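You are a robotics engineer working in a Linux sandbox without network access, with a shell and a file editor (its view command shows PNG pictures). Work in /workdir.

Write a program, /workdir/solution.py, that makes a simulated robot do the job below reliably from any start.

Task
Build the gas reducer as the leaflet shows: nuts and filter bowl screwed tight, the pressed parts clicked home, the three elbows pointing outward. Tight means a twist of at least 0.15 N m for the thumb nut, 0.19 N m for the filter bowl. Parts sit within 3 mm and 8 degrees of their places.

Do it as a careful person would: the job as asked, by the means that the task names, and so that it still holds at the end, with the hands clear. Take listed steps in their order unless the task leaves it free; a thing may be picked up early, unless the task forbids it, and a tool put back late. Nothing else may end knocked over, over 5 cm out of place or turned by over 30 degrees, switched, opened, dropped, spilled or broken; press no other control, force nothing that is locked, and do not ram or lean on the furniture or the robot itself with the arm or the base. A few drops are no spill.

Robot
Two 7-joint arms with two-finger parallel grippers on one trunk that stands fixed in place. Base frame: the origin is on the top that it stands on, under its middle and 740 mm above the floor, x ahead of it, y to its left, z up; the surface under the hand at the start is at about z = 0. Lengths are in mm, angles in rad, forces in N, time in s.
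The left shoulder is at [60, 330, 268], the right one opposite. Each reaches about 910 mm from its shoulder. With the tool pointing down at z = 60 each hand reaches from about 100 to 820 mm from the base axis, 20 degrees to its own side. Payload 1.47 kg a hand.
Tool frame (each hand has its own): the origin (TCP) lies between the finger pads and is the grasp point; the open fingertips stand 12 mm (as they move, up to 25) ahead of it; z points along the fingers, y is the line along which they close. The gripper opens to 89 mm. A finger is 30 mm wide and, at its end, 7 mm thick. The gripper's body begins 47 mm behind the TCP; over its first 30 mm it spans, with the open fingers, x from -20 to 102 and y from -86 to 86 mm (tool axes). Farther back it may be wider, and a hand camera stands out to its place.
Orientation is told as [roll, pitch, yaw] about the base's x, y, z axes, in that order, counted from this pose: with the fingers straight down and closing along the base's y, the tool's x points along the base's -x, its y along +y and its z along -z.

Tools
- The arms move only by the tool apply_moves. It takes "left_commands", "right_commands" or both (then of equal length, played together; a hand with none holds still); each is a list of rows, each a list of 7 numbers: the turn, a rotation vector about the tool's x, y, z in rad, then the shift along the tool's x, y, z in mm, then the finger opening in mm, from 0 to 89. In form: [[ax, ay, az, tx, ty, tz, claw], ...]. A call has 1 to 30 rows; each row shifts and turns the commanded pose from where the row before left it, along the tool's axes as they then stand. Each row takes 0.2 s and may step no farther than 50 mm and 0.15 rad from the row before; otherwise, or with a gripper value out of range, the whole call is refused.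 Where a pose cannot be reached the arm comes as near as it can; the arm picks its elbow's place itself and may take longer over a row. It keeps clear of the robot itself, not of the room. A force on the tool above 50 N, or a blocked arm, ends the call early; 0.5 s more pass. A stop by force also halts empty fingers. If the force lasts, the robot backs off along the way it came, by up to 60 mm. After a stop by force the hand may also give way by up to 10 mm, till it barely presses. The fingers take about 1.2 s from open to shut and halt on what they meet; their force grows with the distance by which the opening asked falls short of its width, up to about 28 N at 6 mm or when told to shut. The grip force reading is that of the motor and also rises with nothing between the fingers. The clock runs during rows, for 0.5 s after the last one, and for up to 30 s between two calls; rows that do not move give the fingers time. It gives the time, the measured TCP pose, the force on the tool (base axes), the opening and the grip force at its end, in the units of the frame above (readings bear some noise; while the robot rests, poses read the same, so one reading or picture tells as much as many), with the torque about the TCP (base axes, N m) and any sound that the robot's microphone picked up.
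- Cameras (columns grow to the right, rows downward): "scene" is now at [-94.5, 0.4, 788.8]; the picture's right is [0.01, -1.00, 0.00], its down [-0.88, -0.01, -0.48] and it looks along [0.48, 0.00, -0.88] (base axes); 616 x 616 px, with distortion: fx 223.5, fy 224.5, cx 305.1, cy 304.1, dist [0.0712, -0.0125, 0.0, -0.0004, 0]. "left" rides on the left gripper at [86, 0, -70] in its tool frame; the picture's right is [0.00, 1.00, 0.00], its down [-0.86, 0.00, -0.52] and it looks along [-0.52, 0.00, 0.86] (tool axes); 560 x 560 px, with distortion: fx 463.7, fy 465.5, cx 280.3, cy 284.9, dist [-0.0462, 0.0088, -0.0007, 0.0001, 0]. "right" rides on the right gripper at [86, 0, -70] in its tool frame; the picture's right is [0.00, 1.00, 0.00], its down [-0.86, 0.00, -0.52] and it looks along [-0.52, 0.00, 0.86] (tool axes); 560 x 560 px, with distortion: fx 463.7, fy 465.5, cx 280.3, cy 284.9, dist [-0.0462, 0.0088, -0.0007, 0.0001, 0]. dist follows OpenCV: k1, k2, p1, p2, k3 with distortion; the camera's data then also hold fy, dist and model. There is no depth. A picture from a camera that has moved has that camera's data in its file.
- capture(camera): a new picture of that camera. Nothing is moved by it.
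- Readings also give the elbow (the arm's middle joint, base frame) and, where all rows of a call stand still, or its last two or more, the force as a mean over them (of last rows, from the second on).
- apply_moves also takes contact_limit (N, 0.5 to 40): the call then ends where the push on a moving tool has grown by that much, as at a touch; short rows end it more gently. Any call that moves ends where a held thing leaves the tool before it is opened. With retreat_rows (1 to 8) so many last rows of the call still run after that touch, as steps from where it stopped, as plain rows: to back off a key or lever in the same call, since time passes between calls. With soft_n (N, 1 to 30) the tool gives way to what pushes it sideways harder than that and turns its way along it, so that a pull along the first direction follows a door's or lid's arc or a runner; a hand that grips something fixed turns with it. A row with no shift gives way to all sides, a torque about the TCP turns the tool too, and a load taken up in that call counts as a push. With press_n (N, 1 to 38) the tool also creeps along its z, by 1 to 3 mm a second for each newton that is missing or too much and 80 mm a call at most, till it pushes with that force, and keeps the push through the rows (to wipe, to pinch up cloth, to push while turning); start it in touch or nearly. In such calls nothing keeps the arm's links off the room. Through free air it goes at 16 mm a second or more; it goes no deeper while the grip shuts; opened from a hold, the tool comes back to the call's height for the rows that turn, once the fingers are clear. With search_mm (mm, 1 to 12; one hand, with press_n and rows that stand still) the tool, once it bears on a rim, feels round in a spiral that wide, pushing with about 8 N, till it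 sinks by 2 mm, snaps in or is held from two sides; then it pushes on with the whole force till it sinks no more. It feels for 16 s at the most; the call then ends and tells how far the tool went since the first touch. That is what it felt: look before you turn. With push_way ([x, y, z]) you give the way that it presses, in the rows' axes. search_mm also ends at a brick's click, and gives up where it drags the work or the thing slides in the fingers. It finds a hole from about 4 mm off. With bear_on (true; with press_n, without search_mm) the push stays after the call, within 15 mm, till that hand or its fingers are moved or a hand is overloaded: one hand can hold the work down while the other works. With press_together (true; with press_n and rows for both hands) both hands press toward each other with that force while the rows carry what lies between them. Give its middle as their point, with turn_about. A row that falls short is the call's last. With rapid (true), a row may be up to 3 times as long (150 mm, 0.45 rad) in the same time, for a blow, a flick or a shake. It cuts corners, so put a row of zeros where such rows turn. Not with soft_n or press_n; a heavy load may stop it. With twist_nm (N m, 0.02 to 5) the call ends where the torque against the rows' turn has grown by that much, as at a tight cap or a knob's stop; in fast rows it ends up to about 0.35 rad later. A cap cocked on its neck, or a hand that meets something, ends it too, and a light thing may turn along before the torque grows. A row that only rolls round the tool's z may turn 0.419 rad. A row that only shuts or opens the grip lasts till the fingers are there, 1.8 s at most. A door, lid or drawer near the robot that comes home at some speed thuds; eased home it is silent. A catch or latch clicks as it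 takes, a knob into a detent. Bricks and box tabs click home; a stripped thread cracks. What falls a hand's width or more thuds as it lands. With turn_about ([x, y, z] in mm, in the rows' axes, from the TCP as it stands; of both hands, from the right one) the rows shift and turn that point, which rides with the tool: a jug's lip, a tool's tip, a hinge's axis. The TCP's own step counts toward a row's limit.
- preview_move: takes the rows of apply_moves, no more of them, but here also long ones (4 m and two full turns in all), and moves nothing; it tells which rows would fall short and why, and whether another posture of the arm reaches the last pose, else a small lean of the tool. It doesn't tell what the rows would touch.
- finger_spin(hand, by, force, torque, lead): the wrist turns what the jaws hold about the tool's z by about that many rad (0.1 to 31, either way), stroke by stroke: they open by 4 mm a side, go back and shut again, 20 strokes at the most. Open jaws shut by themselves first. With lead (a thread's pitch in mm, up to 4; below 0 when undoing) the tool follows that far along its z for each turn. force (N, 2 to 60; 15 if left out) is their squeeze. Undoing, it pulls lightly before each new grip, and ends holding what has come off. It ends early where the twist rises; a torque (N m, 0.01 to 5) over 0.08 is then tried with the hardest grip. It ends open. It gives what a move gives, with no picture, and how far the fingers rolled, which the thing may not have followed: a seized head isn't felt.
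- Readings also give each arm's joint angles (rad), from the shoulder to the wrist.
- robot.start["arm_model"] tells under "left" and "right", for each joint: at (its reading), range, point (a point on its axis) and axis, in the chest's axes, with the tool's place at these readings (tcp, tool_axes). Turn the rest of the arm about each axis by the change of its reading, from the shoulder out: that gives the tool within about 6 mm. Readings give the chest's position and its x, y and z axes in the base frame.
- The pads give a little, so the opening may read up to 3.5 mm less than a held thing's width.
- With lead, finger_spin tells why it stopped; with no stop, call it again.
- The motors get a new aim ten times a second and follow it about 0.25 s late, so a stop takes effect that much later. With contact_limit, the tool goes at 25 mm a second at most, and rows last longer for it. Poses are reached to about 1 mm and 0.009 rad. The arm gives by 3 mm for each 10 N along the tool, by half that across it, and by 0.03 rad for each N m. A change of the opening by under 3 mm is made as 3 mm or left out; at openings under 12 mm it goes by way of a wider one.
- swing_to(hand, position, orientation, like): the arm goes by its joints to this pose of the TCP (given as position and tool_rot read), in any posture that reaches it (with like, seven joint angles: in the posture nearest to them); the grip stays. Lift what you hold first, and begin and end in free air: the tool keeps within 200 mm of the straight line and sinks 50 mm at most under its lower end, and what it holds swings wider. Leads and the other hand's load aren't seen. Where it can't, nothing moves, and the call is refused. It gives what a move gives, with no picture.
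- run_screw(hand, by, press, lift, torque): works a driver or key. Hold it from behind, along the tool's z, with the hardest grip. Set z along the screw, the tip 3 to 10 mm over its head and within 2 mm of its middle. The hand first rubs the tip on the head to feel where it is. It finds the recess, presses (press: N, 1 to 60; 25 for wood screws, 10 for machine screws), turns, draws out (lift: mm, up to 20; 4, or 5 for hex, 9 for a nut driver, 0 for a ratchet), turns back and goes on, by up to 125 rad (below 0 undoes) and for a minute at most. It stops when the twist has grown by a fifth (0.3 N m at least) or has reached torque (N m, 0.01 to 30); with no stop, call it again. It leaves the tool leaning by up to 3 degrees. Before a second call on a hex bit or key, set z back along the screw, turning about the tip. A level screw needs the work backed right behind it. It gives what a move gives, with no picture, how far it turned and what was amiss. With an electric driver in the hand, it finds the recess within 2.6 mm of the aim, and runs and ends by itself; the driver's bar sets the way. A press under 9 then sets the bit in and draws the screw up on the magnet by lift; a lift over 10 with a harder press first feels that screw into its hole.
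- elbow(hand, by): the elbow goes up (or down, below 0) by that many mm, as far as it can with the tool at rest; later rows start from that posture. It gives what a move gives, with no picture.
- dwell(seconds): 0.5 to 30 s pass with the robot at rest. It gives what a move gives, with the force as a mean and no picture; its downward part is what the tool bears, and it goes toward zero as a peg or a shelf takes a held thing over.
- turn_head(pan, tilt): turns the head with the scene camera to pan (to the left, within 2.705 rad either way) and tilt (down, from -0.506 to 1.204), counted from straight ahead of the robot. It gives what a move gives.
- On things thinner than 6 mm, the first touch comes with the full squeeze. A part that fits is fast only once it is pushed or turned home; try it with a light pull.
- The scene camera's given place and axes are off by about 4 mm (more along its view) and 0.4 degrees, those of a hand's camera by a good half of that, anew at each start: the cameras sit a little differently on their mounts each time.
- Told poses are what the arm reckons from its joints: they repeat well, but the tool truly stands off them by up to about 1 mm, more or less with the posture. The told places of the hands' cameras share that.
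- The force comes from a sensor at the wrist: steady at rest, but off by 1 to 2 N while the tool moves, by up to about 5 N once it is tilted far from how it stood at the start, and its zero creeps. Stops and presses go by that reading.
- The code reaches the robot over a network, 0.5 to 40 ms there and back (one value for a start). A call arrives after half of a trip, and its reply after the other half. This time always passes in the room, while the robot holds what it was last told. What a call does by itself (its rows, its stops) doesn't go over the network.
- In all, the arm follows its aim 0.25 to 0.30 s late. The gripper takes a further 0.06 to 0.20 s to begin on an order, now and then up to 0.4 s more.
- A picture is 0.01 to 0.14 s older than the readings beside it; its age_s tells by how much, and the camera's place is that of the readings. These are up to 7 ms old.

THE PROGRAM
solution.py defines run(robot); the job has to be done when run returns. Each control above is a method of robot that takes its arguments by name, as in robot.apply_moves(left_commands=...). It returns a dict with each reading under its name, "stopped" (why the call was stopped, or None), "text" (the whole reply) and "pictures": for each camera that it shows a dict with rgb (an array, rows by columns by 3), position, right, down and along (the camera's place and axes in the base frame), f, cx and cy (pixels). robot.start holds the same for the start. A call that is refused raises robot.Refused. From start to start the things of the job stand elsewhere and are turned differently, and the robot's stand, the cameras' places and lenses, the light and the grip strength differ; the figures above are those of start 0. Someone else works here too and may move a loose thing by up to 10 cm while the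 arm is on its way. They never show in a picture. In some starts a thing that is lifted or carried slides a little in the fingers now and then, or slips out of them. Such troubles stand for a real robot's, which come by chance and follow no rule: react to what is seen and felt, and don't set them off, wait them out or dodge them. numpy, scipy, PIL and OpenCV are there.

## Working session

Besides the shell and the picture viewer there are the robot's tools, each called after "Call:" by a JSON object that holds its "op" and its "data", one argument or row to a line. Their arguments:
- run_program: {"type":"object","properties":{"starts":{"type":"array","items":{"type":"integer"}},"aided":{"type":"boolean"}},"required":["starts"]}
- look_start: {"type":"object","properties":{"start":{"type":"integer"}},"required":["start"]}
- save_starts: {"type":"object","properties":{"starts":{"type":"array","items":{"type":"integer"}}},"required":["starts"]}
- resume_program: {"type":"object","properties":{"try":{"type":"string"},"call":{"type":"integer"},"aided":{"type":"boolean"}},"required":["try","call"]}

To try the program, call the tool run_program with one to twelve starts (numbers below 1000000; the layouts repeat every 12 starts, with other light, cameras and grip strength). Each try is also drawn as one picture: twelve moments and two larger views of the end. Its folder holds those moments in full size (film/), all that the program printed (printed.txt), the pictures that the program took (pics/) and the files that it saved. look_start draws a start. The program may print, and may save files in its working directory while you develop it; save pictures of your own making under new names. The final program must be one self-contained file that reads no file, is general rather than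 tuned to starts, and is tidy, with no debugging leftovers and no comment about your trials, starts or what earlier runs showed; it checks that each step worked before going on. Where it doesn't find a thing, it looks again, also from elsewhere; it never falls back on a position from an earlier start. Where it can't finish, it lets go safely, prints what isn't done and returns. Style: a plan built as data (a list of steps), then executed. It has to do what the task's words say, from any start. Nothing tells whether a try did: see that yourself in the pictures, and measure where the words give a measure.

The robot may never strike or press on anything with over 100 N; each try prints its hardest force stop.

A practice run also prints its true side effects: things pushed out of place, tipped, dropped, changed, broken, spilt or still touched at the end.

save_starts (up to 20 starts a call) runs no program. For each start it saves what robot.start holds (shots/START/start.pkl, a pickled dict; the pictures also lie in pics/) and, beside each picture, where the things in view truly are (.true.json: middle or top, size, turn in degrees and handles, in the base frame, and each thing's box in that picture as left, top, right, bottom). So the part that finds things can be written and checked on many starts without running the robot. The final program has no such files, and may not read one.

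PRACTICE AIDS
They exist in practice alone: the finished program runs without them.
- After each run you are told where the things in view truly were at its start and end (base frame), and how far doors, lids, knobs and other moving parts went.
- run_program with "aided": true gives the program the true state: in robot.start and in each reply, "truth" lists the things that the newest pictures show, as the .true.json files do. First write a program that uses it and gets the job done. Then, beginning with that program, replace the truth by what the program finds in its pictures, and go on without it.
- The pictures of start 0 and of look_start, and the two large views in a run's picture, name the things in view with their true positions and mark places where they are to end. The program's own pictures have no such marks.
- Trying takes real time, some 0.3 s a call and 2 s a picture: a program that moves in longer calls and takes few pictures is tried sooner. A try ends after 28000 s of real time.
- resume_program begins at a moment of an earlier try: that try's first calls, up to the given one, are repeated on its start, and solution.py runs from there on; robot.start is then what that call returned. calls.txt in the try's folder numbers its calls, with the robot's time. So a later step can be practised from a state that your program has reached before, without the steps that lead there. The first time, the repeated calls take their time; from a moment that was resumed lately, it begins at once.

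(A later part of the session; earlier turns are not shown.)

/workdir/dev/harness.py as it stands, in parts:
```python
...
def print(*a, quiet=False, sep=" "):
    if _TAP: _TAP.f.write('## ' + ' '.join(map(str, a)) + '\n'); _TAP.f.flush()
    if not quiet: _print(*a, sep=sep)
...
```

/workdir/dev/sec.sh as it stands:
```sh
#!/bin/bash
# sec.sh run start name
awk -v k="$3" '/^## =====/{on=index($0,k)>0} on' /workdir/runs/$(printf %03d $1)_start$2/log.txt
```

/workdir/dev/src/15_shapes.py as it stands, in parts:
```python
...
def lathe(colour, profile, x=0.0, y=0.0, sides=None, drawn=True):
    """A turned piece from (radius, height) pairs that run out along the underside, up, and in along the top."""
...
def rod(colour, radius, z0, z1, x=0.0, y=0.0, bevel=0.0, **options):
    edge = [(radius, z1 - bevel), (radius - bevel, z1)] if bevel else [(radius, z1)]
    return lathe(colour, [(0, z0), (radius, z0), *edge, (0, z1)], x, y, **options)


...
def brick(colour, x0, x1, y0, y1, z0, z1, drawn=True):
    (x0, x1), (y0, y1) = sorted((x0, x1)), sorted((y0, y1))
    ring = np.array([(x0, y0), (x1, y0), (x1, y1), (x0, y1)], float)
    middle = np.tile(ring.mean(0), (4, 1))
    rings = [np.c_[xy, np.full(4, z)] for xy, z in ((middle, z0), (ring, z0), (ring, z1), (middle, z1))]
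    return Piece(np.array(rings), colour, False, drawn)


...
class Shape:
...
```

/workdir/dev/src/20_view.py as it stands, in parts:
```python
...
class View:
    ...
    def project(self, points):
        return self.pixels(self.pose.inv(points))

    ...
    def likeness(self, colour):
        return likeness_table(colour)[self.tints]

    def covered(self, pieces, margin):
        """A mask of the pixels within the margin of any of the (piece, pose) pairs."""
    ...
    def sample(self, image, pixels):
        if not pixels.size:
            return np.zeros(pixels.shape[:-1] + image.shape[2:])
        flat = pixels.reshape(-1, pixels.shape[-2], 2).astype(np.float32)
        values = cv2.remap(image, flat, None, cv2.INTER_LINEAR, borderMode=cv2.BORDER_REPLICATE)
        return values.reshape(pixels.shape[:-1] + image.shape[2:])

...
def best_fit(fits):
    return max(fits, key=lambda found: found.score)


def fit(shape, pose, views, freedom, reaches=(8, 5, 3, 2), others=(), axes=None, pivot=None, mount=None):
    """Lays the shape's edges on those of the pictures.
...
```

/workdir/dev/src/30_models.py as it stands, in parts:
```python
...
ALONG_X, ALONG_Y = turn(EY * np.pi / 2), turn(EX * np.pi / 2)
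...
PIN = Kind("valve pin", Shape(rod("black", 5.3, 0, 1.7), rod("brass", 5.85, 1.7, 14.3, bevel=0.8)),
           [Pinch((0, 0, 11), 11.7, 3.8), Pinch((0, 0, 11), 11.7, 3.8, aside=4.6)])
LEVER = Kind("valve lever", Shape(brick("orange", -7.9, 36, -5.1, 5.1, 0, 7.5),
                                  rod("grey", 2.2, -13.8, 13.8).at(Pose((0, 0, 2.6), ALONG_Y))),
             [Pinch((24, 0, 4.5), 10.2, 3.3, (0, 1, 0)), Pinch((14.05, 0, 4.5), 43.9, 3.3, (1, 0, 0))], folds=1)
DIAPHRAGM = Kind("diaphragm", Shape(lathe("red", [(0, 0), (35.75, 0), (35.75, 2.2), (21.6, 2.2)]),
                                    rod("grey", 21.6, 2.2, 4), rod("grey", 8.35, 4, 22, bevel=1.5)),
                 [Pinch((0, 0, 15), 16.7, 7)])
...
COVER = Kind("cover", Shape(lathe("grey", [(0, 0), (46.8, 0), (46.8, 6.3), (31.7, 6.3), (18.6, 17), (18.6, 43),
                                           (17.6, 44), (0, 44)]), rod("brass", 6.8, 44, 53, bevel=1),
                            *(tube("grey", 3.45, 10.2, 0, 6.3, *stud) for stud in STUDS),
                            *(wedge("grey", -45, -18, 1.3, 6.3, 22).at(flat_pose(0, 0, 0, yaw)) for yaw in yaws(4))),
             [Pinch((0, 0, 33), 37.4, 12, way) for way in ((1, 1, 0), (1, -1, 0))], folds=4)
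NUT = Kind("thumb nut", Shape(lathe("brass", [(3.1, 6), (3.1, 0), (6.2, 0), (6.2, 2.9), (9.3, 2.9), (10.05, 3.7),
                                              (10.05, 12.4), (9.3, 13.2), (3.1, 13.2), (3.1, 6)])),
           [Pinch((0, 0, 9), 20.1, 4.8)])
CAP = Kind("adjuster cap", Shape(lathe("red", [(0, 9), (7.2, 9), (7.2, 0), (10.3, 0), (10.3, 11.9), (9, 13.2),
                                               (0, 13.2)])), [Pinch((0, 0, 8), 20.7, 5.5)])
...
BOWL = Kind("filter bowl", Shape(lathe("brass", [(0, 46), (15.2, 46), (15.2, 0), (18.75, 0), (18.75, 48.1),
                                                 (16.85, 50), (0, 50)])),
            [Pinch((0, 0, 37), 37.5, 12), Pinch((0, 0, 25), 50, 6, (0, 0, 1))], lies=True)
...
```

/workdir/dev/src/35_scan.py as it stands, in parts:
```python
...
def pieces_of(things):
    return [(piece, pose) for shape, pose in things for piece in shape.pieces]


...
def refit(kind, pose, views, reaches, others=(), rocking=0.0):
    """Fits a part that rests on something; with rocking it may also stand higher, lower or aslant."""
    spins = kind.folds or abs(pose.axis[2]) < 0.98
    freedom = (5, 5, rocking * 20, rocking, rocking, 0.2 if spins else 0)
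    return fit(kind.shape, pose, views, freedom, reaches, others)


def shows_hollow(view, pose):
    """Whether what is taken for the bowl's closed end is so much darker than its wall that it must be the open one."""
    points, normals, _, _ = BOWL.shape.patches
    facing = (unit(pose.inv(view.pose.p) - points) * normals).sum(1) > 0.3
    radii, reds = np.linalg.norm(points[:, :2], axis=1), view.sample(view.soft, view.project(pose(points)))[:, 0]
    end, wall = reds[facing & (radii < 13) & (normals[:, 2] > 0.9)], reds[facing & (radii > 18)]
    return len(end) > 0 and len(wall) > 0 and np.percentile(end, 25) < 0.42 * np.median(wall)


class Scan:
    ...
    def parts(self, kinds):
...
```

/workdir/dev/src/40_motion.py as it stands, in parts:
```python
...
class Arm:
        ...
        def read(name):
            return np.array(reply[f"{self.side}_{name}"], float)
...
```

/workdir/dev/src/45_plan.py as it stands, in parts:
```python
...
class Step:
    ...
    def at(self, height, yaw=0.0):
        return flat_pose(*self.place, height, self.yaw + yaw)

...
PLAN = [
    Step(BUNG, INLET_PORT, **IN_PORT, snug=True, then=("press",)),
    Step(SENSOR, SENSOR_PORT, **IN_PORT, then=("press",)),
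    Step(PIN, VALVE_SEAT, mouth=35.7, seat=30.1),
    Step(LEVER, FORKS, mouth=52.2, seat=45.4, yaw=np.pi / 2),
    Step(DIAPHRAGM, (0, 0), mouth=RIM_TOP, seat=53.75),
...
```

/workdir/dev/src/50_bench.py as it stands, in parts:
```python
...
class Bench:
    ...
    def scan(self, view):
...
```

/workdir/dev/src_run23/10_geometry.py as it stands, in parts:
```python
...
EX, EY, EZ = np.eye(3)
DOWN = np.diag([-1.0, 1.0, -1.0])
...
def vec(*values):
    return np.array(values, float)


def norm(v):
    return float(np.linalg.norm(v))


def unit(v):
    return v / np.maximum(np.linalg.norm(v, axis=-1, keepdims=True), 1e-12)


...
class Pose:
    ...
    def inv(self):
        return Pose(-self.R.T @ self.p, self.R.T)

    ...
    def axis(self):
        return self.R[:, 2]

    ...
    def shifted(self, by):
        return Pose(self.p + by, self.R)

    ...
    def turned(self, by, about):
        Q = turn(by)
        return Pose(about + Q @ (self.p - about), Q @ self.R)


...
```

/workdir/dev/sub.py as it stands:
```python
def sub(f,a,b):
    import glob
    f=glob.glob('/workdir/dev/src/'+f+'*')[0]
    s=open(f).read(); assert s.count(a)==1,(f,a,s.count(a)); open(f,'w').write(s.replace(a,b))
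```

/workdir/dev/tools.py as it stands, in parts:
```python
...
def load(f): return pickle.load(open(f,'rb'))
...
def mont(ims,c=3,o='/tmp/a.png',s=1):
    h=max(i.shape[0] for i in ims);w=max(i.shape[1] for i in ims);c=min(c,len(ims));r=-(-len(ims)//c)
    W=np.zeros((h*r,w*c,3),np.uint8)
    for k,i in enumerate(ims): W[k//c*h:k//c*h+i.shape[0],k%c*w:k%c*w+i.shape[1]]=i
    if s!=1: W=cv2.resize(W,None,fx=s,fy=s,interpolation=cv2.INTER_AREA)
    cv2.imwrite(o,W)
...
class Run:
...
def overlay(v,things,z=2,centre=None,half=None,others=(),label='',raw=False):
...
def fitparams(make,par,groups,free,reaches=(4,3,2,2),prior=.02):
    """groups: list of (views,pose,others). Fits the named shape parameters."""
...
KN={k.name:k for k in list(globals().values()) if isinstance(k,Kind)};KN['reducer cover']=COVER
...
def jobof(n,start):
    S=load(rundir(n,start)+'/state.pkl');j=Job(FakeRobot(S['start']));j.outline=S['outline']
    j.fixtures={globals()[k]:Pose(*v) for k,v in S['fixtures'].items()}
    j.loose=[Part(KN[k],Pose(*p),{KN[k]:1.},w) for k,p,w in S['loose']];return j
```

View /tmp/a.png

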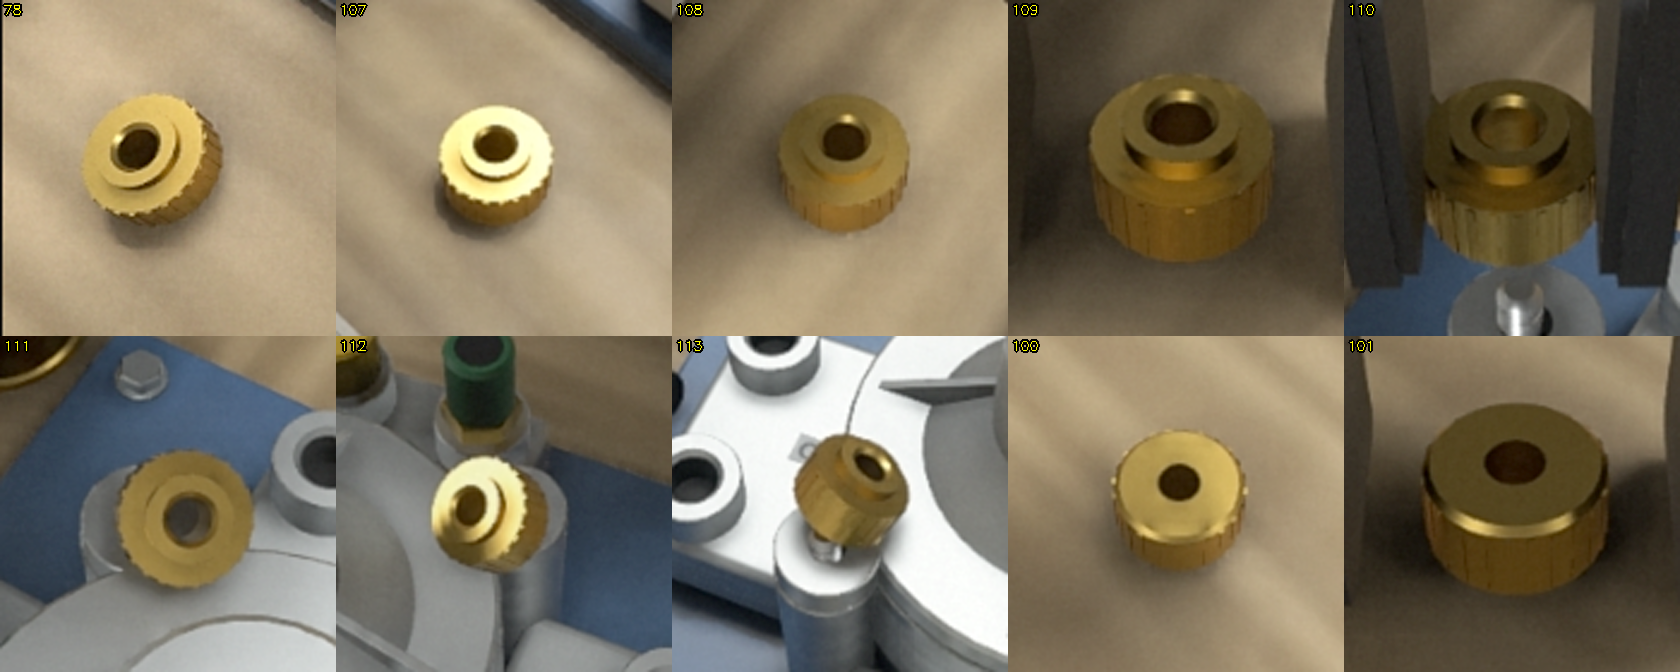

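```bash
cd /workdir && cat > dev/pickset.py <<'EOF'
"""pickset.py RUN: poses and picture numbers of all picks -> /tmp/picksRUN.pkl"""
exec(open('/workdir/dev/tools.py').read())
import re
def dbg(*a): pass
n=int(sys.argv[1]); out=[]
for d in sorted(glob.glob(f'/workdir/runs/{n:03d}_start*')):
    s=int(d.split('start')[1]); r=Run(n,s); j=jobof(n,s); j.links=lambda v:[]; shots=[]; name=None
    for l in open(d+'/log.txt'):
        if l.startswith('## ====='): name=l[9:].strip()
        elif 'capture' in l and '-> #' in l: shots.append(int(l.split('-> #')[1].split()[0]))
        elif l.startswith('## seen'): seen=shots[-1]
        elif l.startswith('## between'):
            v=list(map(float,re.findall(r'-?\d+\.?\d*(?:e[-+]\d+)?',l))); mid=vec(*v[:3]); kind=KN[name]
            view=r.view(seen); sc=j.scan(view)
            m=np.zeros((560,560),np.uint8); cv2.circle(m,tuple(view.project(mid[None])[0].astype(int).tolist()),int((kind.shape.radius+10)*2.4),1,-1); sc.open&=m>0
            ps=[p for p in sc.parts([kind]) if norm(p.middle-mid)<10]
            if ps: out.append(dict(run=n,start=s,kind=name,pose=(ps[0].pose.p,ps[0].pose.R),shots=(seen,shots[-2],shots[-1])))
            else: print('missed',s,name,seen)
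pickle.dump(out,open(f'/tmp/picks{n}.pkl','wb')); print(len(out))
EOF
export OMP_NUM_THREADS=1; (python3 dev/pickset.py 28 & python3 dev/pickset.py 30; wait)
cat > dev/flips.py <<'EOF'
exec(open('/workdir/dev/tools.py').read())
R={}; res={}
for n in sys.argv[1:]:
  for p in load(f'/tmp/picks{n}.pkl'):
    kind=KN[p['kind']]
    if kind.reversible or kind in (COVER,DIAPHRAGM): continue
    key=p['run'],p['start']; r=R.get(key) or Run(*key); R={key:r}
    seen,above,between=map(r.view,p['shots']); pose=Pose(*p['pose']); sc=[]
    rocking = 0.003 if abs(pose.axis[2]) > 0.999 else 0.08
    pose=refit(kind,pose,[above],(12,8,5,3,2)).pose
    for guess in (pose,pose.turned(pose.R[:,0]*np.pi,pose(kind.shape.middle))):
        f=refit(kind,guess,[above,between],(8,5,3,2),rocking=max(rocking,.02)); g=refit(kind,f.pose,[seen],(5,3,2)); sc.append((f.score,g.score))
    res.setdefault(p['kind'],[]).append((round(sc[0][0]-sc[1][0],2),round(sc[0][1]-sc[1][1],2),round(sc[0][0],2),*key,p['shots'][0]))
for k,v in res.items():
    v.sort(); print(k,len(v),'median',np.median([x[0] for x in v]),np.median([x[1] for x in v]),v[:4])
EOF
python3 dev/flips.py 28 30
```

```text
214
216
inlet bung 27 median 0.4 0.54 [(0.3, 0.55, 0.72, 28, 45, 23), (0.31, 0.56, 0.76, 30, 57, 15), (0.32, 0.55, 0.76, 30, 50, 14), (0.34, 0.37, 0.79, 28, 42, 22)]
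temperature sensor 23 median 0.43 0.37 [(0.32, 0.35, 0.74, 28, 43, 22), (0.34, 0.4, 0.72, 28, 41, 25), (0.36, 0.37, 0.71, 28, 39, 24), (0.37, 0.34, 0.79, 30, 58, 21)]
valve pin 22 median 0.07 0.08499999999999999 [(0.0, -0.0, 0.77, 30, 48, 35), (0.02, 0.09, 0.83, 30, 55, 29), (0.03, -0.0, 0.77, 28, 36, 38), (0.04, 0.09, 0.78, 30, 54, 26)]
valve lever 22 median 0.055 0.025 [(-0.06, 0.02, 0.52, 28, 42, 47), (-0.02, 0.01, 0.63, 28, 36, 47), (0.0, -0.0, 0.54, 30, 54, 35), (0.03, -0.0, 0.7, 30, 56, 41)]
spring seat 19 median 0.53 0.63 [(0.34, 0.48, 0.58, 28, 45, 59), (0.41, 0.62, 0.82, 28, 44, 57), (0.43, 0.66, 0.84, 30, 51, 57), (0.44, 0.42, 0.88, 28, 36, 62)]
thumb nut 89 median 0.36 0.31 [(-0.14, 0.1, 0.5, 30, 69, 107), (-0.1, 0.11, 0.5, 30, 58, 90), (-0.09, 0.12, 0.56, 28, 39, 77), (0.09, 0.25, 0.68, 28, 45, 94)]
adjuster cap 21 median 0.31 0.29 [(0.16, 0.24, 0.72, 28, 37, 92), (0.18, 0.34, 0.52, 28, 45, 101), (0.24, 0.54, 0.75, 28, 39, 98), (0.26, 0.29, 0.76, 30, 50, 84)]
filter bowl 29 median 0.18 0.23 [(-0.06, -0.01, 0.62, 30, 48, 122), (0.08, 0.19, 0.75, 30, 50, 101), (0.13, 0.17, 0.7, 28, 45, 118), (0.13, 0.29, 0.64, 28, 47, 103)]
gas elbow 26 median 0.445 0.455 [(0.34, 0.41, 0.67, 28, 37, 116), (0.36, 0.41, 0.74, 28, 46, 120), (0.36, 0.53, 0.65, 30, 52, 114), (0.39, 0.47, 0.74, 28, 44, 127)]
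water elbow 52 median 0.43 0.44 [(0.23, 0.33, 0.67, 30, 52, 128), (0.29, 0.38, 0.68, 28, 37, 138), (0.34, 0.33, 0.71, 30, 57, 137), (0.35, 0.33, 0.72, 28, 37, 142)]
```

```bash
cd /workdir && python3 - <<'EOF'
exec(open('/workdir/dev/tools.py').read())
P=load('/tmp/picks28.pkl')+load('/tmp/picks30.pkl'); ims=[]
for key in ((30,58,90),(28,39,77),(28,45,94),(30,48,122),(28,42,47),(30,48,35)):
    p=next(p for p in P if (p['run'],p['start'],p['shots'][0])==key); r=Run(*key[:2]); k=KN[p['kind']]; pose=Pose(*p['pose'])
    h=int(k.shape.radius*4.5)+10
    for i in (0,2): ims.append(cv2.resize(overlay(r.view(p['shots'][i]),[],3,pose(k.shape.middle),h if i else int(h*.6),label=str(key)),(280,280)))
mont(ims[::2]+ims[1::2],6)
EOF
dev/sec.sh 30 58 "thumb nut" | awk '/slipped/{on=1} on' | grep '##' | grep -v '## body' | cut -c1-170 | head -22;  dev/sec.sh 30 48 "filter bowl" | grep '##' | grep -v '## body' | cut -c1-170 | head -22
```

```text
## thumb nut: the thumb nut slipped out of the fingers
## ===== thumb nut
## seen gas elbow[ 391. -222.]0 thumb nut[ 471. -261.]1 thumb nut[ 419. -312.]1 adjuster cap[ 234. -465.]1?
## move right yaw -3.67 tilt 0.0 open 34.1 to [305. -12.  72.] yaw -3.41 tries 1 price 2.3 effort 0.1 sprawl 0.1 0.09
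## there [0.35 0.02 0.  ] 0.89 0.89
## there [ 0.41 -0.35  0.  ] 0.75 0.85
## between [ 419.5  -312.17    5.9 ] up [ 0. -0.  1.] off [-0.32  0.33  0.01]
## width -0.1
## hold [ 0.09 -0.35  0.51] [-0.    0.52  0.  ] 0.88
## hold [ 0.22 -0.34  0.42] [-0.05  1.02  0.  ] 0.88
## touch True [0.27 0.1  0.23]
## search [ 0.24  0.06 -0.17] ): it sank and bears again, or is held from two sides; the com
## relaxed [ 0.24  0.06 -0.17] [ 0.6  0.7 -0.3]
## measure 1 [-0.03  0.06  5.65] [-0.24  0.13] yaw 14.8 0.83 475
## spun [ 0.15 -0.15  3.14] 17.977 None
## spun [ 0.75  1.35 -1.36] 17.104 None
## spun [ 0.15  0.05 -1.66] 2.793 the twist at the wrist rose to the torque asked for
## spun [-0.25  0.45 -0.16] 0.733 the twist at the wrist rose to the torque asked for
## measure 1 [ 0.03 -0.   -0.13] [0.   0.25] yaw 14.8 0.87 475
## ===== thumb nut
## seen gas elbow[ 391. -221.]0 thumb nut[ 473. -263.]1
## move right yaw -2.36 tilt 0.0 open 34.1 to [384. -89.  71.] yaw -2.36 tries 1 price 2.1 effort 0.0 sprawl 0.0 0.0
## ===== filter bowl
## seen filter bowl[200.  19.]0
## no move 0
## move right yaw -3.38 tilt 0.0 open 51.5 to [165. 137.  19.] yaw -1.57 tries 1 price 13.0 effort 0.1 sprawl 0.06 0.18
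## there [-0.77  0.51  0.  ] 0.59 0.83
## there [ 0.71 -0.34  0.  ] 0.52 0.81
## between [200.39  19.24  19.82] up [ 1.   -0.03 -0.03] off [-0.14  0.1  -0.13]
## width 0.1
## hold [ 0.31 -0.2  -0.19] [-0.    1.28 -0.  ] 0.52
## hold [ 0.35 -0.26  0.25] [-0.   -0.61 -0.  ] 0.59
## seen filter bowl[167. 111.]-0
## no move 0
## move right yaw -1.57 tilt 0.0 open 51.5 to [147.  94.  19.] yaw -2.36 tries 1 price 13.8 effort 0.0 sprawl 0.14 0.16
## there [-0.24  0.07  0.  ] 0.89 0.88
## there [-0.13  0.16  0.  ] 0.8 0.75
## between [166.92 110.89  18.89] up [-1.    0.03  0.  ] off [ 0.63 -0.29 -0.12]
## width -0.2
## hold [-0.6  -0.23  0.13] [-0.    0.27 -0.  ] 0.88
## hold [-0.65 -0.23  0.2 ] [-0.01  0.32 -0.  ] 0.87
## seen filter bowl[166. 110.]-0
## move left yaw 0.79 tilt 0.95 open 51.5 to [344.  89.  37.] yaw -3.13 tries 1 price 10.2 effort 0.3 sprawl 0.05 0.19
## there [0.68 0.25 0.  ] 0.95 0.89
```

View /tmp/a.png

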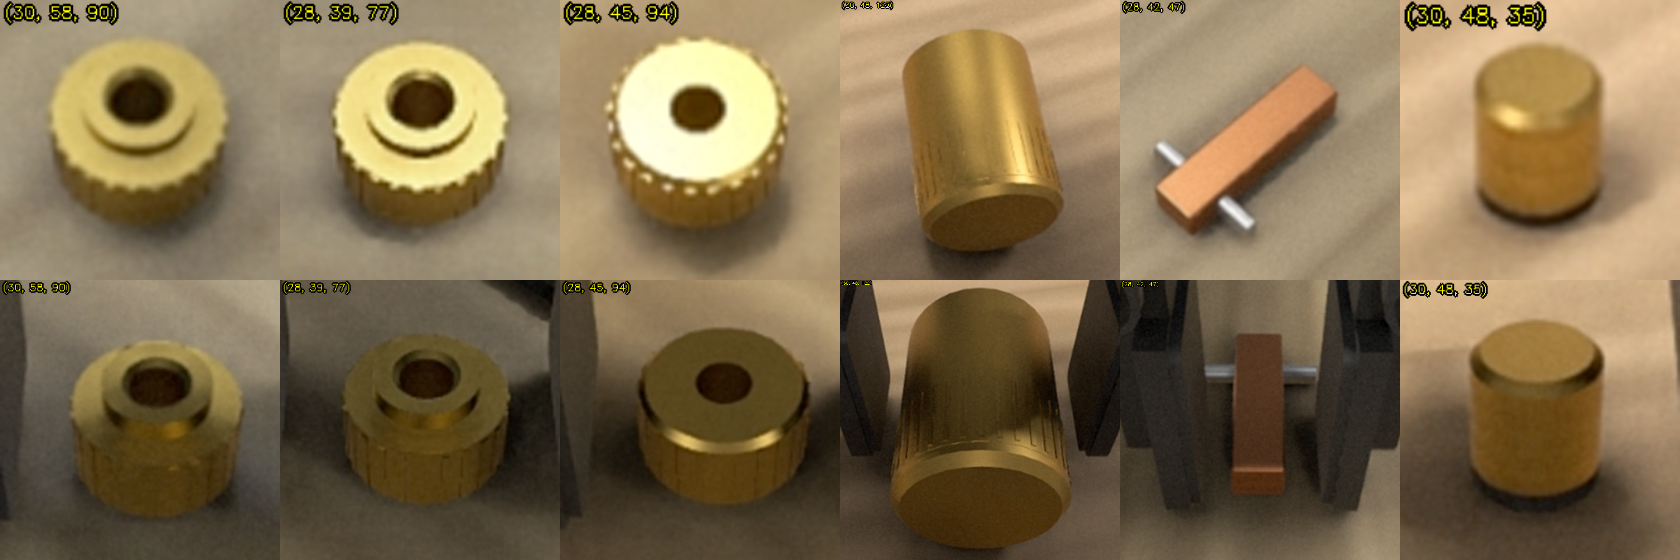

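```bash
cd /workdir && python3 - <<'EOF'
exec(open('/workdir/dev/tools.py').read())
P=load('/tmp/picks28.pkl')+load('/tmp/picks30.pkl'); ims=[]
def make(ri,rc,hc,r1,h1,ro,rb,hb,H): return Shape(lathe("brass", [(ri, 6), (ri, hc),(rc,0), (r1, 0), (r1, h1), (ro, h1), (ro, hb), (rb, H), (ri, H), (ri, 6)]))
par=dict(ri=3.2,rc=4.2,hc=1.,r1=6.2,h1=2.6,ro=10.05,rb=9.2,hb=12.3,H=13.2)
keys=[(30,58,90),(28,39,77),(30,69,107),(28,45,94),(30,69,99),(30,69,81),(30,69,92)]
G=[]
for n,key in enumerate(keys):
    p=next(p for p in P if (p['run'],p['start'],p['shots'][0])==key); r=Run(*key[:2]); pose=Pose(*p['pose']); V=list(map(r.view,p['shots']))
    if n<3: pose=pose.turned(EX*np.pi,pose(NUT.shape.middle))
    G.append([V[1:],pose,[]])
for it in range(3):
    sh=make(**par)
    for g in G:
        f=best_fit(fit(sh,g[1].shifted((x,y,0)),g[0],(3,3,1,.001,.001,0),(8,5,3,2)) for x in(-2,0,2) for y in(-2,0,2)); g[1]=f.pose; print(round(f.score,2),f.pose(sh.middle)[2].round(1),end='; ')
    par=fitparams(make,par,G,list(par)); print(par)
sh=make(**par)
mont([overlay(g[0][1],[(sh,g[1])],3,g[1](sh.middle),55) for g in G[:5]],5)
EOF
```

```text
0.7 6.3; 0.76 6.2; 0.71 6.0; 0.73 5.2; 0.86 5.3; 0.82 5.5; 0.85 5.5; {'ri': 3.26, 'rc': 4.03, 'hc': 0.75, 'r1': 6.3, 'h1': 2.91, 'ro': 9.96, 'rb': 9.18, 'hb': 11.99, 'H': 13.13}
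0.81 6.1; 0.83 6.4; 0.82 5.8; 0.83 4.3; 0.9 5.3; 0.86 5.5; 0.91 5.4; {'ri': 3.27, 'rc': 4.04, 'hc': 0.86, 'r1': 6.37, 'h1': 2.98, 'ro': 9.99, 'rb': 9.19, 'hb': 12.01, 'H': 13.1}
0.83 6.0; 0.85 6.5; 0.82 5.7; 0.83 4.0; 0.9 5.3; 0.87 5.5; 0.92 5.4; {'ri': 3.28, 'rc': 4.05, 'hc': 0.92, 'r1': 6.39, 'h1': 3.0, 'ro': 9.98, 'rb': 9.2, 'hb': 12.15, 'H': 13.09}
```

View /tmp/a.png

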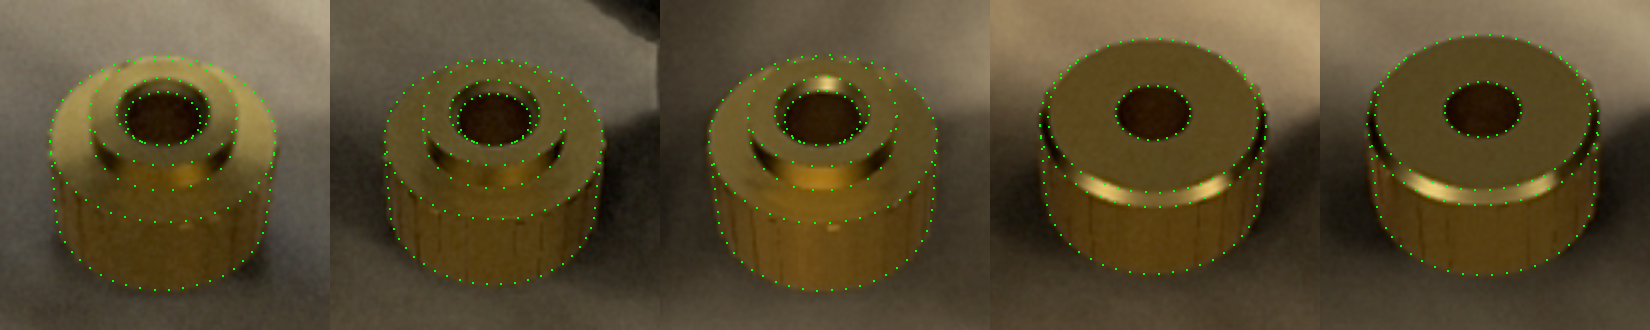

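```bash
cd /workdir && python3 - <<'EOF'
exec(open('/workdir/dev/sub.py').read())
sub('30','''[(3.1, 6), (3.1, 0), (6.2, 0), (6.2, 2.9), (9.3, 2.9), (10.05, 3.7),
                                              (10.05, 12.4), (9.3, 13.2), (3.1, 13.2), (3.1, 6)]''','''[(3.25, 6), (3.25, 0.9), (4.05, 0), (6.4, 0), (6.4, 3), (10, 3),
                                              (10, 12.25), (9.2, 13.2), (3.25, 13.2), (3.25, 6)]''')
exec(open('/workdir/dev/tools.py').read())
P=load('/tmp/picks28.pkl')+load('/tmp/picks30.pkl'); ims=[]
def make(x0,x1,w,h,r,l,za): return Shape(brick("orange", x0, x1, -w, w, 0, h), rod("grey", r, -l, l).at(Pose((0, 0, za), ALONG_Y)))
par=dict(x0=-7.9,x1=36.,w=5.1,h=7.5,r=2.2,l=13.8,za=2.6); G=[]
for p in P:
    if p['kind']=='valve lever':
        r=Run(p['run'],p['start']); G.append([list(map(r.view,p['shots'])),Pose(*p['pose']),[]])
for it in range(3):
    sh=make(**par)
    for g in G:
        f=best_fit(fit(sh,g[1].shifted((x,y,0)),g[0],(3,3,1,.005,.005,.1),(8,5,3,2)) for x,y in((0,0),(1.5,0),(-1.5,0),(0,1.5),(0,-1.5))); g[1]=f.pose; print(round(f.score,2),f.pose.p[2].round(1),end='; ')
    par=fitparams(make,par,G,list(par)); print(par)
sh=make(**par)
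mont([overlay(g[0][i],[(sh,g[1])],3 if i==0 else 2,g[1](sh.middle),70 if i==0 else 105) for i in (0,2) for g in G[:4]],4)
for p in P:
    if p['kind']=='filter bowl':
        r=Run(p['run'],p['start']); view=r.view(p['shots'][0]); out=[]
        for pose in (Pose(*p['pose']),Pose(*p['pose'])@Pose(2*BOWL.shape.middle,DOWN)):
            points, normals, _, _ = BOWL.shape.patches
            facing = (unit(pose.inv(view.pose.p) - points) * normals).sum(1) > 0.3
            radii, reds = np.linalg.norm(points[:, :2], axis=1), view.sample(view.soft, view.project(pose(points)))[:, 0]
            end, wall = reds[facing & (radii < 13) & (normals[:, 2] > 0.9)], reds[facing & (radii > 18)]
            out.append((np.percentile(end,[25,75])/np.median(wall)).round(2) if len(end) else None)
        print(p['run'],p['start'],p['shots'][0],out,end=' | ')
EOF
```

```text
0.66 0.5; 0.69 0.6; 0.69 0.3; 0.77 -0.0; 0.72 0.2; 0.66 0.3; 0.78 1.0; 0.67 0.1; 0.71 -0.6; 0.67 -0.1; 0.71 -0.1; 0.64 -0.1; 0.77 -0.3; 0.7 0.8; 0.74 0.9; 0.71 1.1; 0.62 0.6; 0.77 0.3; 0.71 0.2; 0.73 -0.7; 0.62 0.7; 0.78 -0.1; {'x0': -7.85, 'x1': 35.88, 'w': 5.17, 'h': 7.46, 'r': 2.16, 'l': 13.58, 'za': 2.63}
0.69 0.4; 0.72 0.8; 0.75 0.5; 0.79 -0.1; 0.75 0.3; 0.7 0.3; 0.82 1.0; 0.7 0.1; 0.72 -0.5; 0.72 -0.1; 0.71 0.2; 0.68 0.1; 0.79 -0.3; 0.72 1.0; 0.75 0.8; 0.76 1.2; 0.64 0.7; 0.79 0.3; 0.74 0.3; 0.72 -0.4; 0.67 0.6; 0.79 -0.2; {'x0': -7.83, 'x1': 35.81, 'w': 5.22, 'h': 7.44, 'r': 2.14, 'l': 13.57, 'za': 2.62}
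0.73 0.2; 0.73 0.8; 0.78 0.5; 0.8 -0.1; 0.74 0.3; 0.73 0.4; 0.81 1.0; 0.71 0.1; 0.72 -0.1; 0.75 -0.1; 0.71 0.1; 0.68 0.0; 0.79 -0.5; 0.73 1.1; 0.74 0.8; 0.76 1.4; 0.66 0.7; 0.79 0.3; 0.75 0.3; 0.71 -0.2; 0.7 0.6; 0.79 -0.6; {'x0': -7.8, 'x1': 35.75, 'w': 5.25, 'h': 7.43, 'r': 2.12, 'l': 13.57, 'za': 2.58}
28 36 121 [None, array([0.3, 0.8])] | 28 36 125 [None, array([0.21, 0.24])] | 28 37 109 [None, array([0.19, 0.21])] | 28 39 115 [array([0.62, 0.65]), None] | 28 41 113 [None, array([0.14, 0.15])] | 28 43 116 [None, array([0.16, 0.19])] | 28 43 123 [array([0.91, 0.93]), None] | 28 43 127 [None, array([0.12, 0.13])] | 28 44 120 [array([0.71, 0.78]), None] | 28 45 118 [None, array([0.56, 0.96])] | 28 45 122 [None, array([0.13, 0.15])] | 28 46 109 [array([0.81, 0.85]), None] | 28 46 113 [None, array([0.21, 0.26])] | 28 47 103 [None, array([0.13, 0.15])] | 28 47 107 [None, array([0.24, 0.45])] | 30 48 122 [None, array([0.4 , 0.43])] | 30 48 126 [array([0.74, 0.8 ]), None] | 30 48 130 [array([0.68, 0.71]), None] | 30 50 101 [array([0.59, 0.61]), None] | 30 50 105 [array([0.66, 0.67]), None] | 30 51 112 [array([0.68, 0.72]), None] | 30 52 107 [None, array([0.16, 0.19])] | 30 54 105 [array([0.91, 0.94]), None] | 30 55 109 [None, array([0.2 , 0.28])] | 30 56 118 [array([0.69, 0.74]), None] | 30 57 110 [None, array([0.52, 0.81])] | 30 57 114 [None, array([0.18, 0.22])] | 30 58 118 [array([0.81, 0.84]), None] | 30 58 122 [None, array([0.18, 0.28])] | 
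```

View /tmp/a.png

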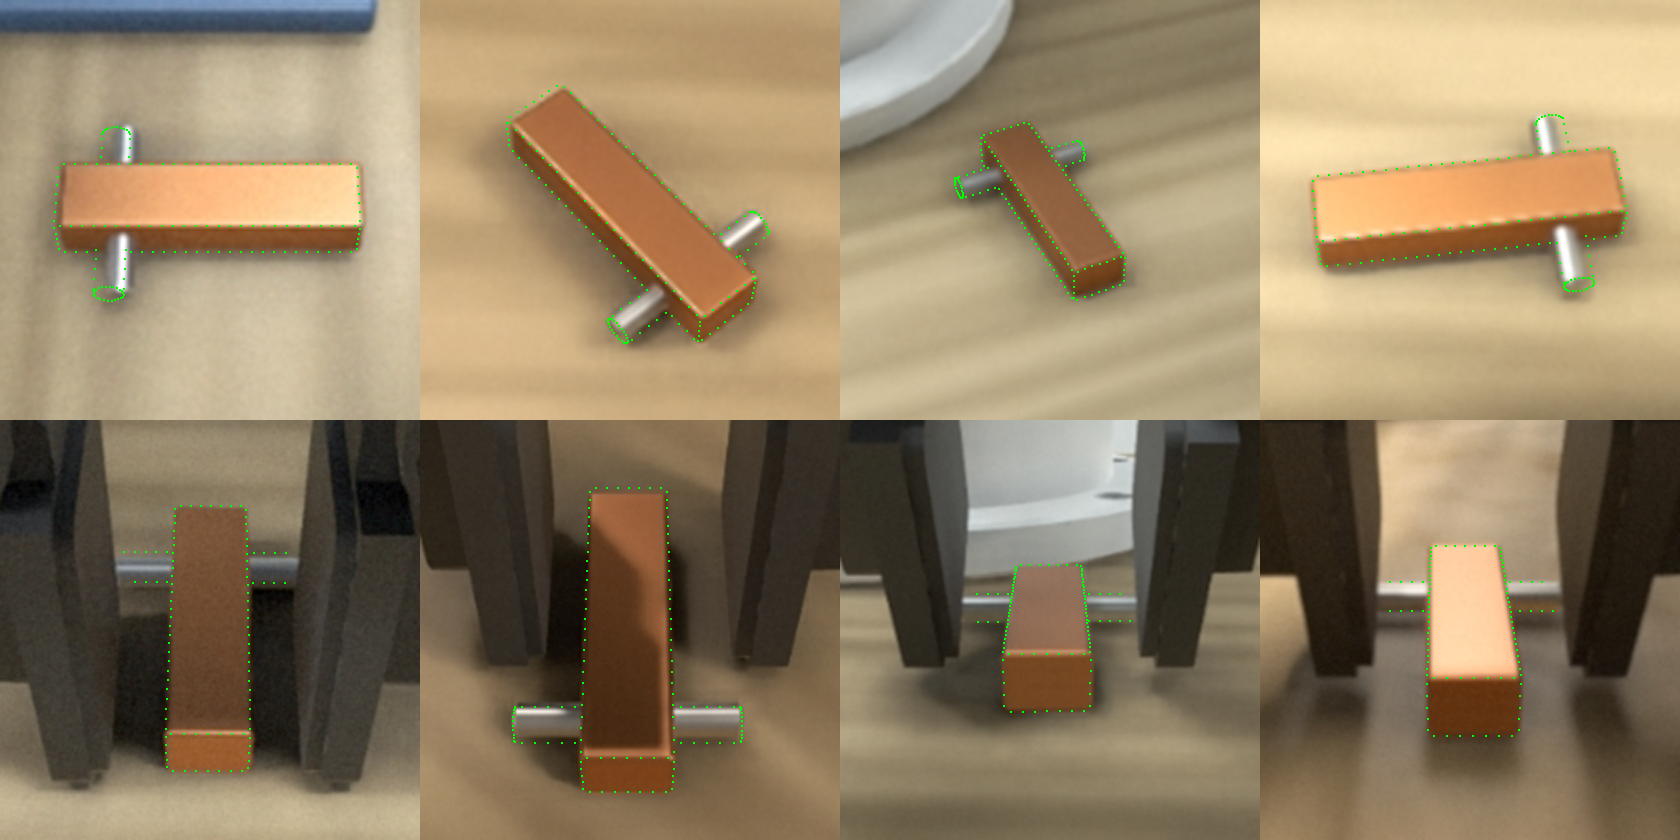

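```bash
cd /workdir && python3 - <<'EOF'
exec(open('/workdir/dev/sub.py').read())
sub('30','brick("orange", -7.9, 36, -5.1, 5.1, 0, 7.5)','brick("orange", -7.8, 35.8, -5.2, 5.2, 0, 7.45)')
sub('30','rod("grey", 2.2, -13.8, 13.8)','rod("grey", 2.15, -13.6, 13.6)')
sub('35','< 0.42 * np.median(wall)','< 0.31 * np.median(wall)')
EOF
cat > dev/flips.py <<'EOF'
exec(open('/workdir/dev/tools.py').read())
R={}; res={}
for n in sys.argv[1:]:
  for p in load(f'/tmp/picks{n}.pkl'):
    kind=KN[p['kind']]
    if kind not in (PIN,LEVER,NUT,CAP,BOWL): continue
    key=p['run'],p['start']; r=R.get(key) or Run(*key); R={key:r}
    seen,above,between=map(r.view,p['shots']); pose=Pose(*p['pose']); out=[]
    rocking = 0.003 if abs(pose.axis[2]) > 0.999 else 0.08
    pose=refit(kind,pose,[above],(12,8,5,3,2)).pose
    freedom = (3, 3, 1 + 10 * rocking, rocking, rocking, 0.05 if kind.folds or rocking > 0.01 else 0)
    for V in ([above,between],[seen,above,between]):
        sc=[];g=pose
        for _ in range(4):
            f=fit(kind.shape,g,V,freedom,(8,5,3,2)); sc.append(f.score); g=f.pose.turned(f.pose.R[:,0]*np.pi,f.pose(kind.shape.middle))
        out.append(round(max(sc[::2])-max(sc[1::2]),2))
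    res.setdefault(p['kind'],[]).append((*out,round(max(sc),2),*key,p['shots'][0]))
for k,v in res.items():
    v.sort(); print(k,len(v),'median',np.median([x[0] for x in v]),np.median([x[1] for x in v]),v[:5],sorted(x[1] for x in v)[:5])
EOF
python3 dev/flips.py 28 30
```

```text
valve pin 22 median 0.08 0.08 [(0.03, 0.03, 0.78, 30, 48, 35), (0.03, 0.05, 0.78, 28, 36, 38), (0.04, 0.07, 0.83, 30, 55, 29), (0.05, 0.06, 0.82, 28, 44, 37), (0.05, 0.06, 0.82, 30, 54, 26)] [0.03, 0.03, 0.05, 0.06, 0.06]
valve lever 22 median 0.05 0.045 [(-0.05, -0.02, 0.76, 28, 36, 47), (-0.05, -0.01, 0.61, 28, 42, 47), (-0.03, 0.02, 0.59, 30, 54, 35), (-0.02, 0.05, 0.76, 28, 42, 43), (0.04, 0.01, 0.72, 30, 51, 42)] [-0.02, -0.01, 0.01, 0.02, 0.02]
thumb nut 89 median 0.39 0.35 [(-0.22, -0.14, 0.8, 30, 58, 90), (-0.2, -0.14, 0.84, 28, 39, 77), (-0.19, -0.14, 0.81, 30, 69, 107), (0.31, 0.28, 0.81, 30, 50, 77), (0.32, 0.3, 0.75, 28, 45, 76)] [-0.14, -0.14, -0.14, 0.26, 0.26]
adjuster cap 21 median 0.23 0.22 [(0.12, 0.15, 0.74, 28, 37, 92), (0.16, 0.19, 0.78, 28, 41, 98), (0.17, 0.12, 0.67, 28, 45, 101), (0.19, 0.19, 0.8, 28, 46, 92), (0.21, 0.21, 0.77, 28, 39, 98)] [0.12, 0.15, 0.19, 0.19, 0.2]
filter bowl 29 median 0.17 0.14 [(-0.06, -0.05, 0.69, 30, 48, 122), (0.08, 0.14, 0.78, 30, 50, 101), (0.1, 0.15, 0.68, 28, 47, 103), (0.12, 0.12, 0.68, 28, 45, 118), (0.12, 0.13, 0.71, 28, 36, 121)] [-0.05, 0.1, 0.11, 0.12, 0.12]
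```

```bash
cd /workdir && python3 - <<'EOF'
exec(open('/workdir/dev/tools.py').read())
def dbg(*a): pass
ims=[]
for (n,s,k,idx,col) in ((30,51,18,(150,153,152),'black'),(30,69,11,(114,115,79),'black')):
    r=Run(n,s); j=jobof(n,s); j.links=lambda v:[]; j.built={d:d.at(d.seat) for d in PLAN[:k]}
    for i in idx:
        v=r.view(i); sc=j.scan(v); back=v.likeness('wood'); pieces=pieces_of(sc.fixtures)
        for colour in {p.colour for p,_ in pieces}:
            there=v.covered([(p,q) for p,q in pieces if p.colour==colour],3); back=np.maximum(back,there*np.minimum(sum(map(v.likeness,('grey','white',colour))),1))
        g=(0.8*v.likeness(col)+.2-back)*sc.open
        ims.append(cv2.cvtColor(np.uint8(np.clip(g*.5+.5,0,1)*255)[::-1,::-1].copy(),cv2.COLOR_GRAY2BGR))
        if s==51 and i!=152:
            red, green, blue = np.log(cv2.GaussianBlur(v.soft, (0, 0), 0.6) + 8).transpose(2, 0, 1); T=np.dstack([green, red - green, green - blue])-v.mount.wood
            for p in ((270,-75,28),(275,-72,28),(262,-85,25),(265,-120,14),(265,-170,14)): print(p,v.sample(T.astype(np.float32),v.project(np.array([p],float))))
mont(ims,3,s=.8)
EOF
```

```text
(270, -75, 28) [[-1.2  -0.17 -0.28]]
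(275, -72, 28) [[-0.89 -0.14 -0.27]]
(262, -85, 25) [[-0.71 -0.17 -0.28]]
(265, -120, 14) [[-0.34 -0.19 -0.3 ]]
(265, -170, 14) [[-0.34 -0.19 -0.3 ]]
(270, -75, 28) [[-1.15 -0.15 -0.28]]
(275, -72, 28) [[-0.58 -0.15 -0.27]]
(262, -85, 25) [[-0.77 -0.18 -0.29]]
(265, -120, 14) [[-0.2  -0.2  -0.31]]
(265, -170, 14) [[-0.22 -0.2  -0.3 ]]
```

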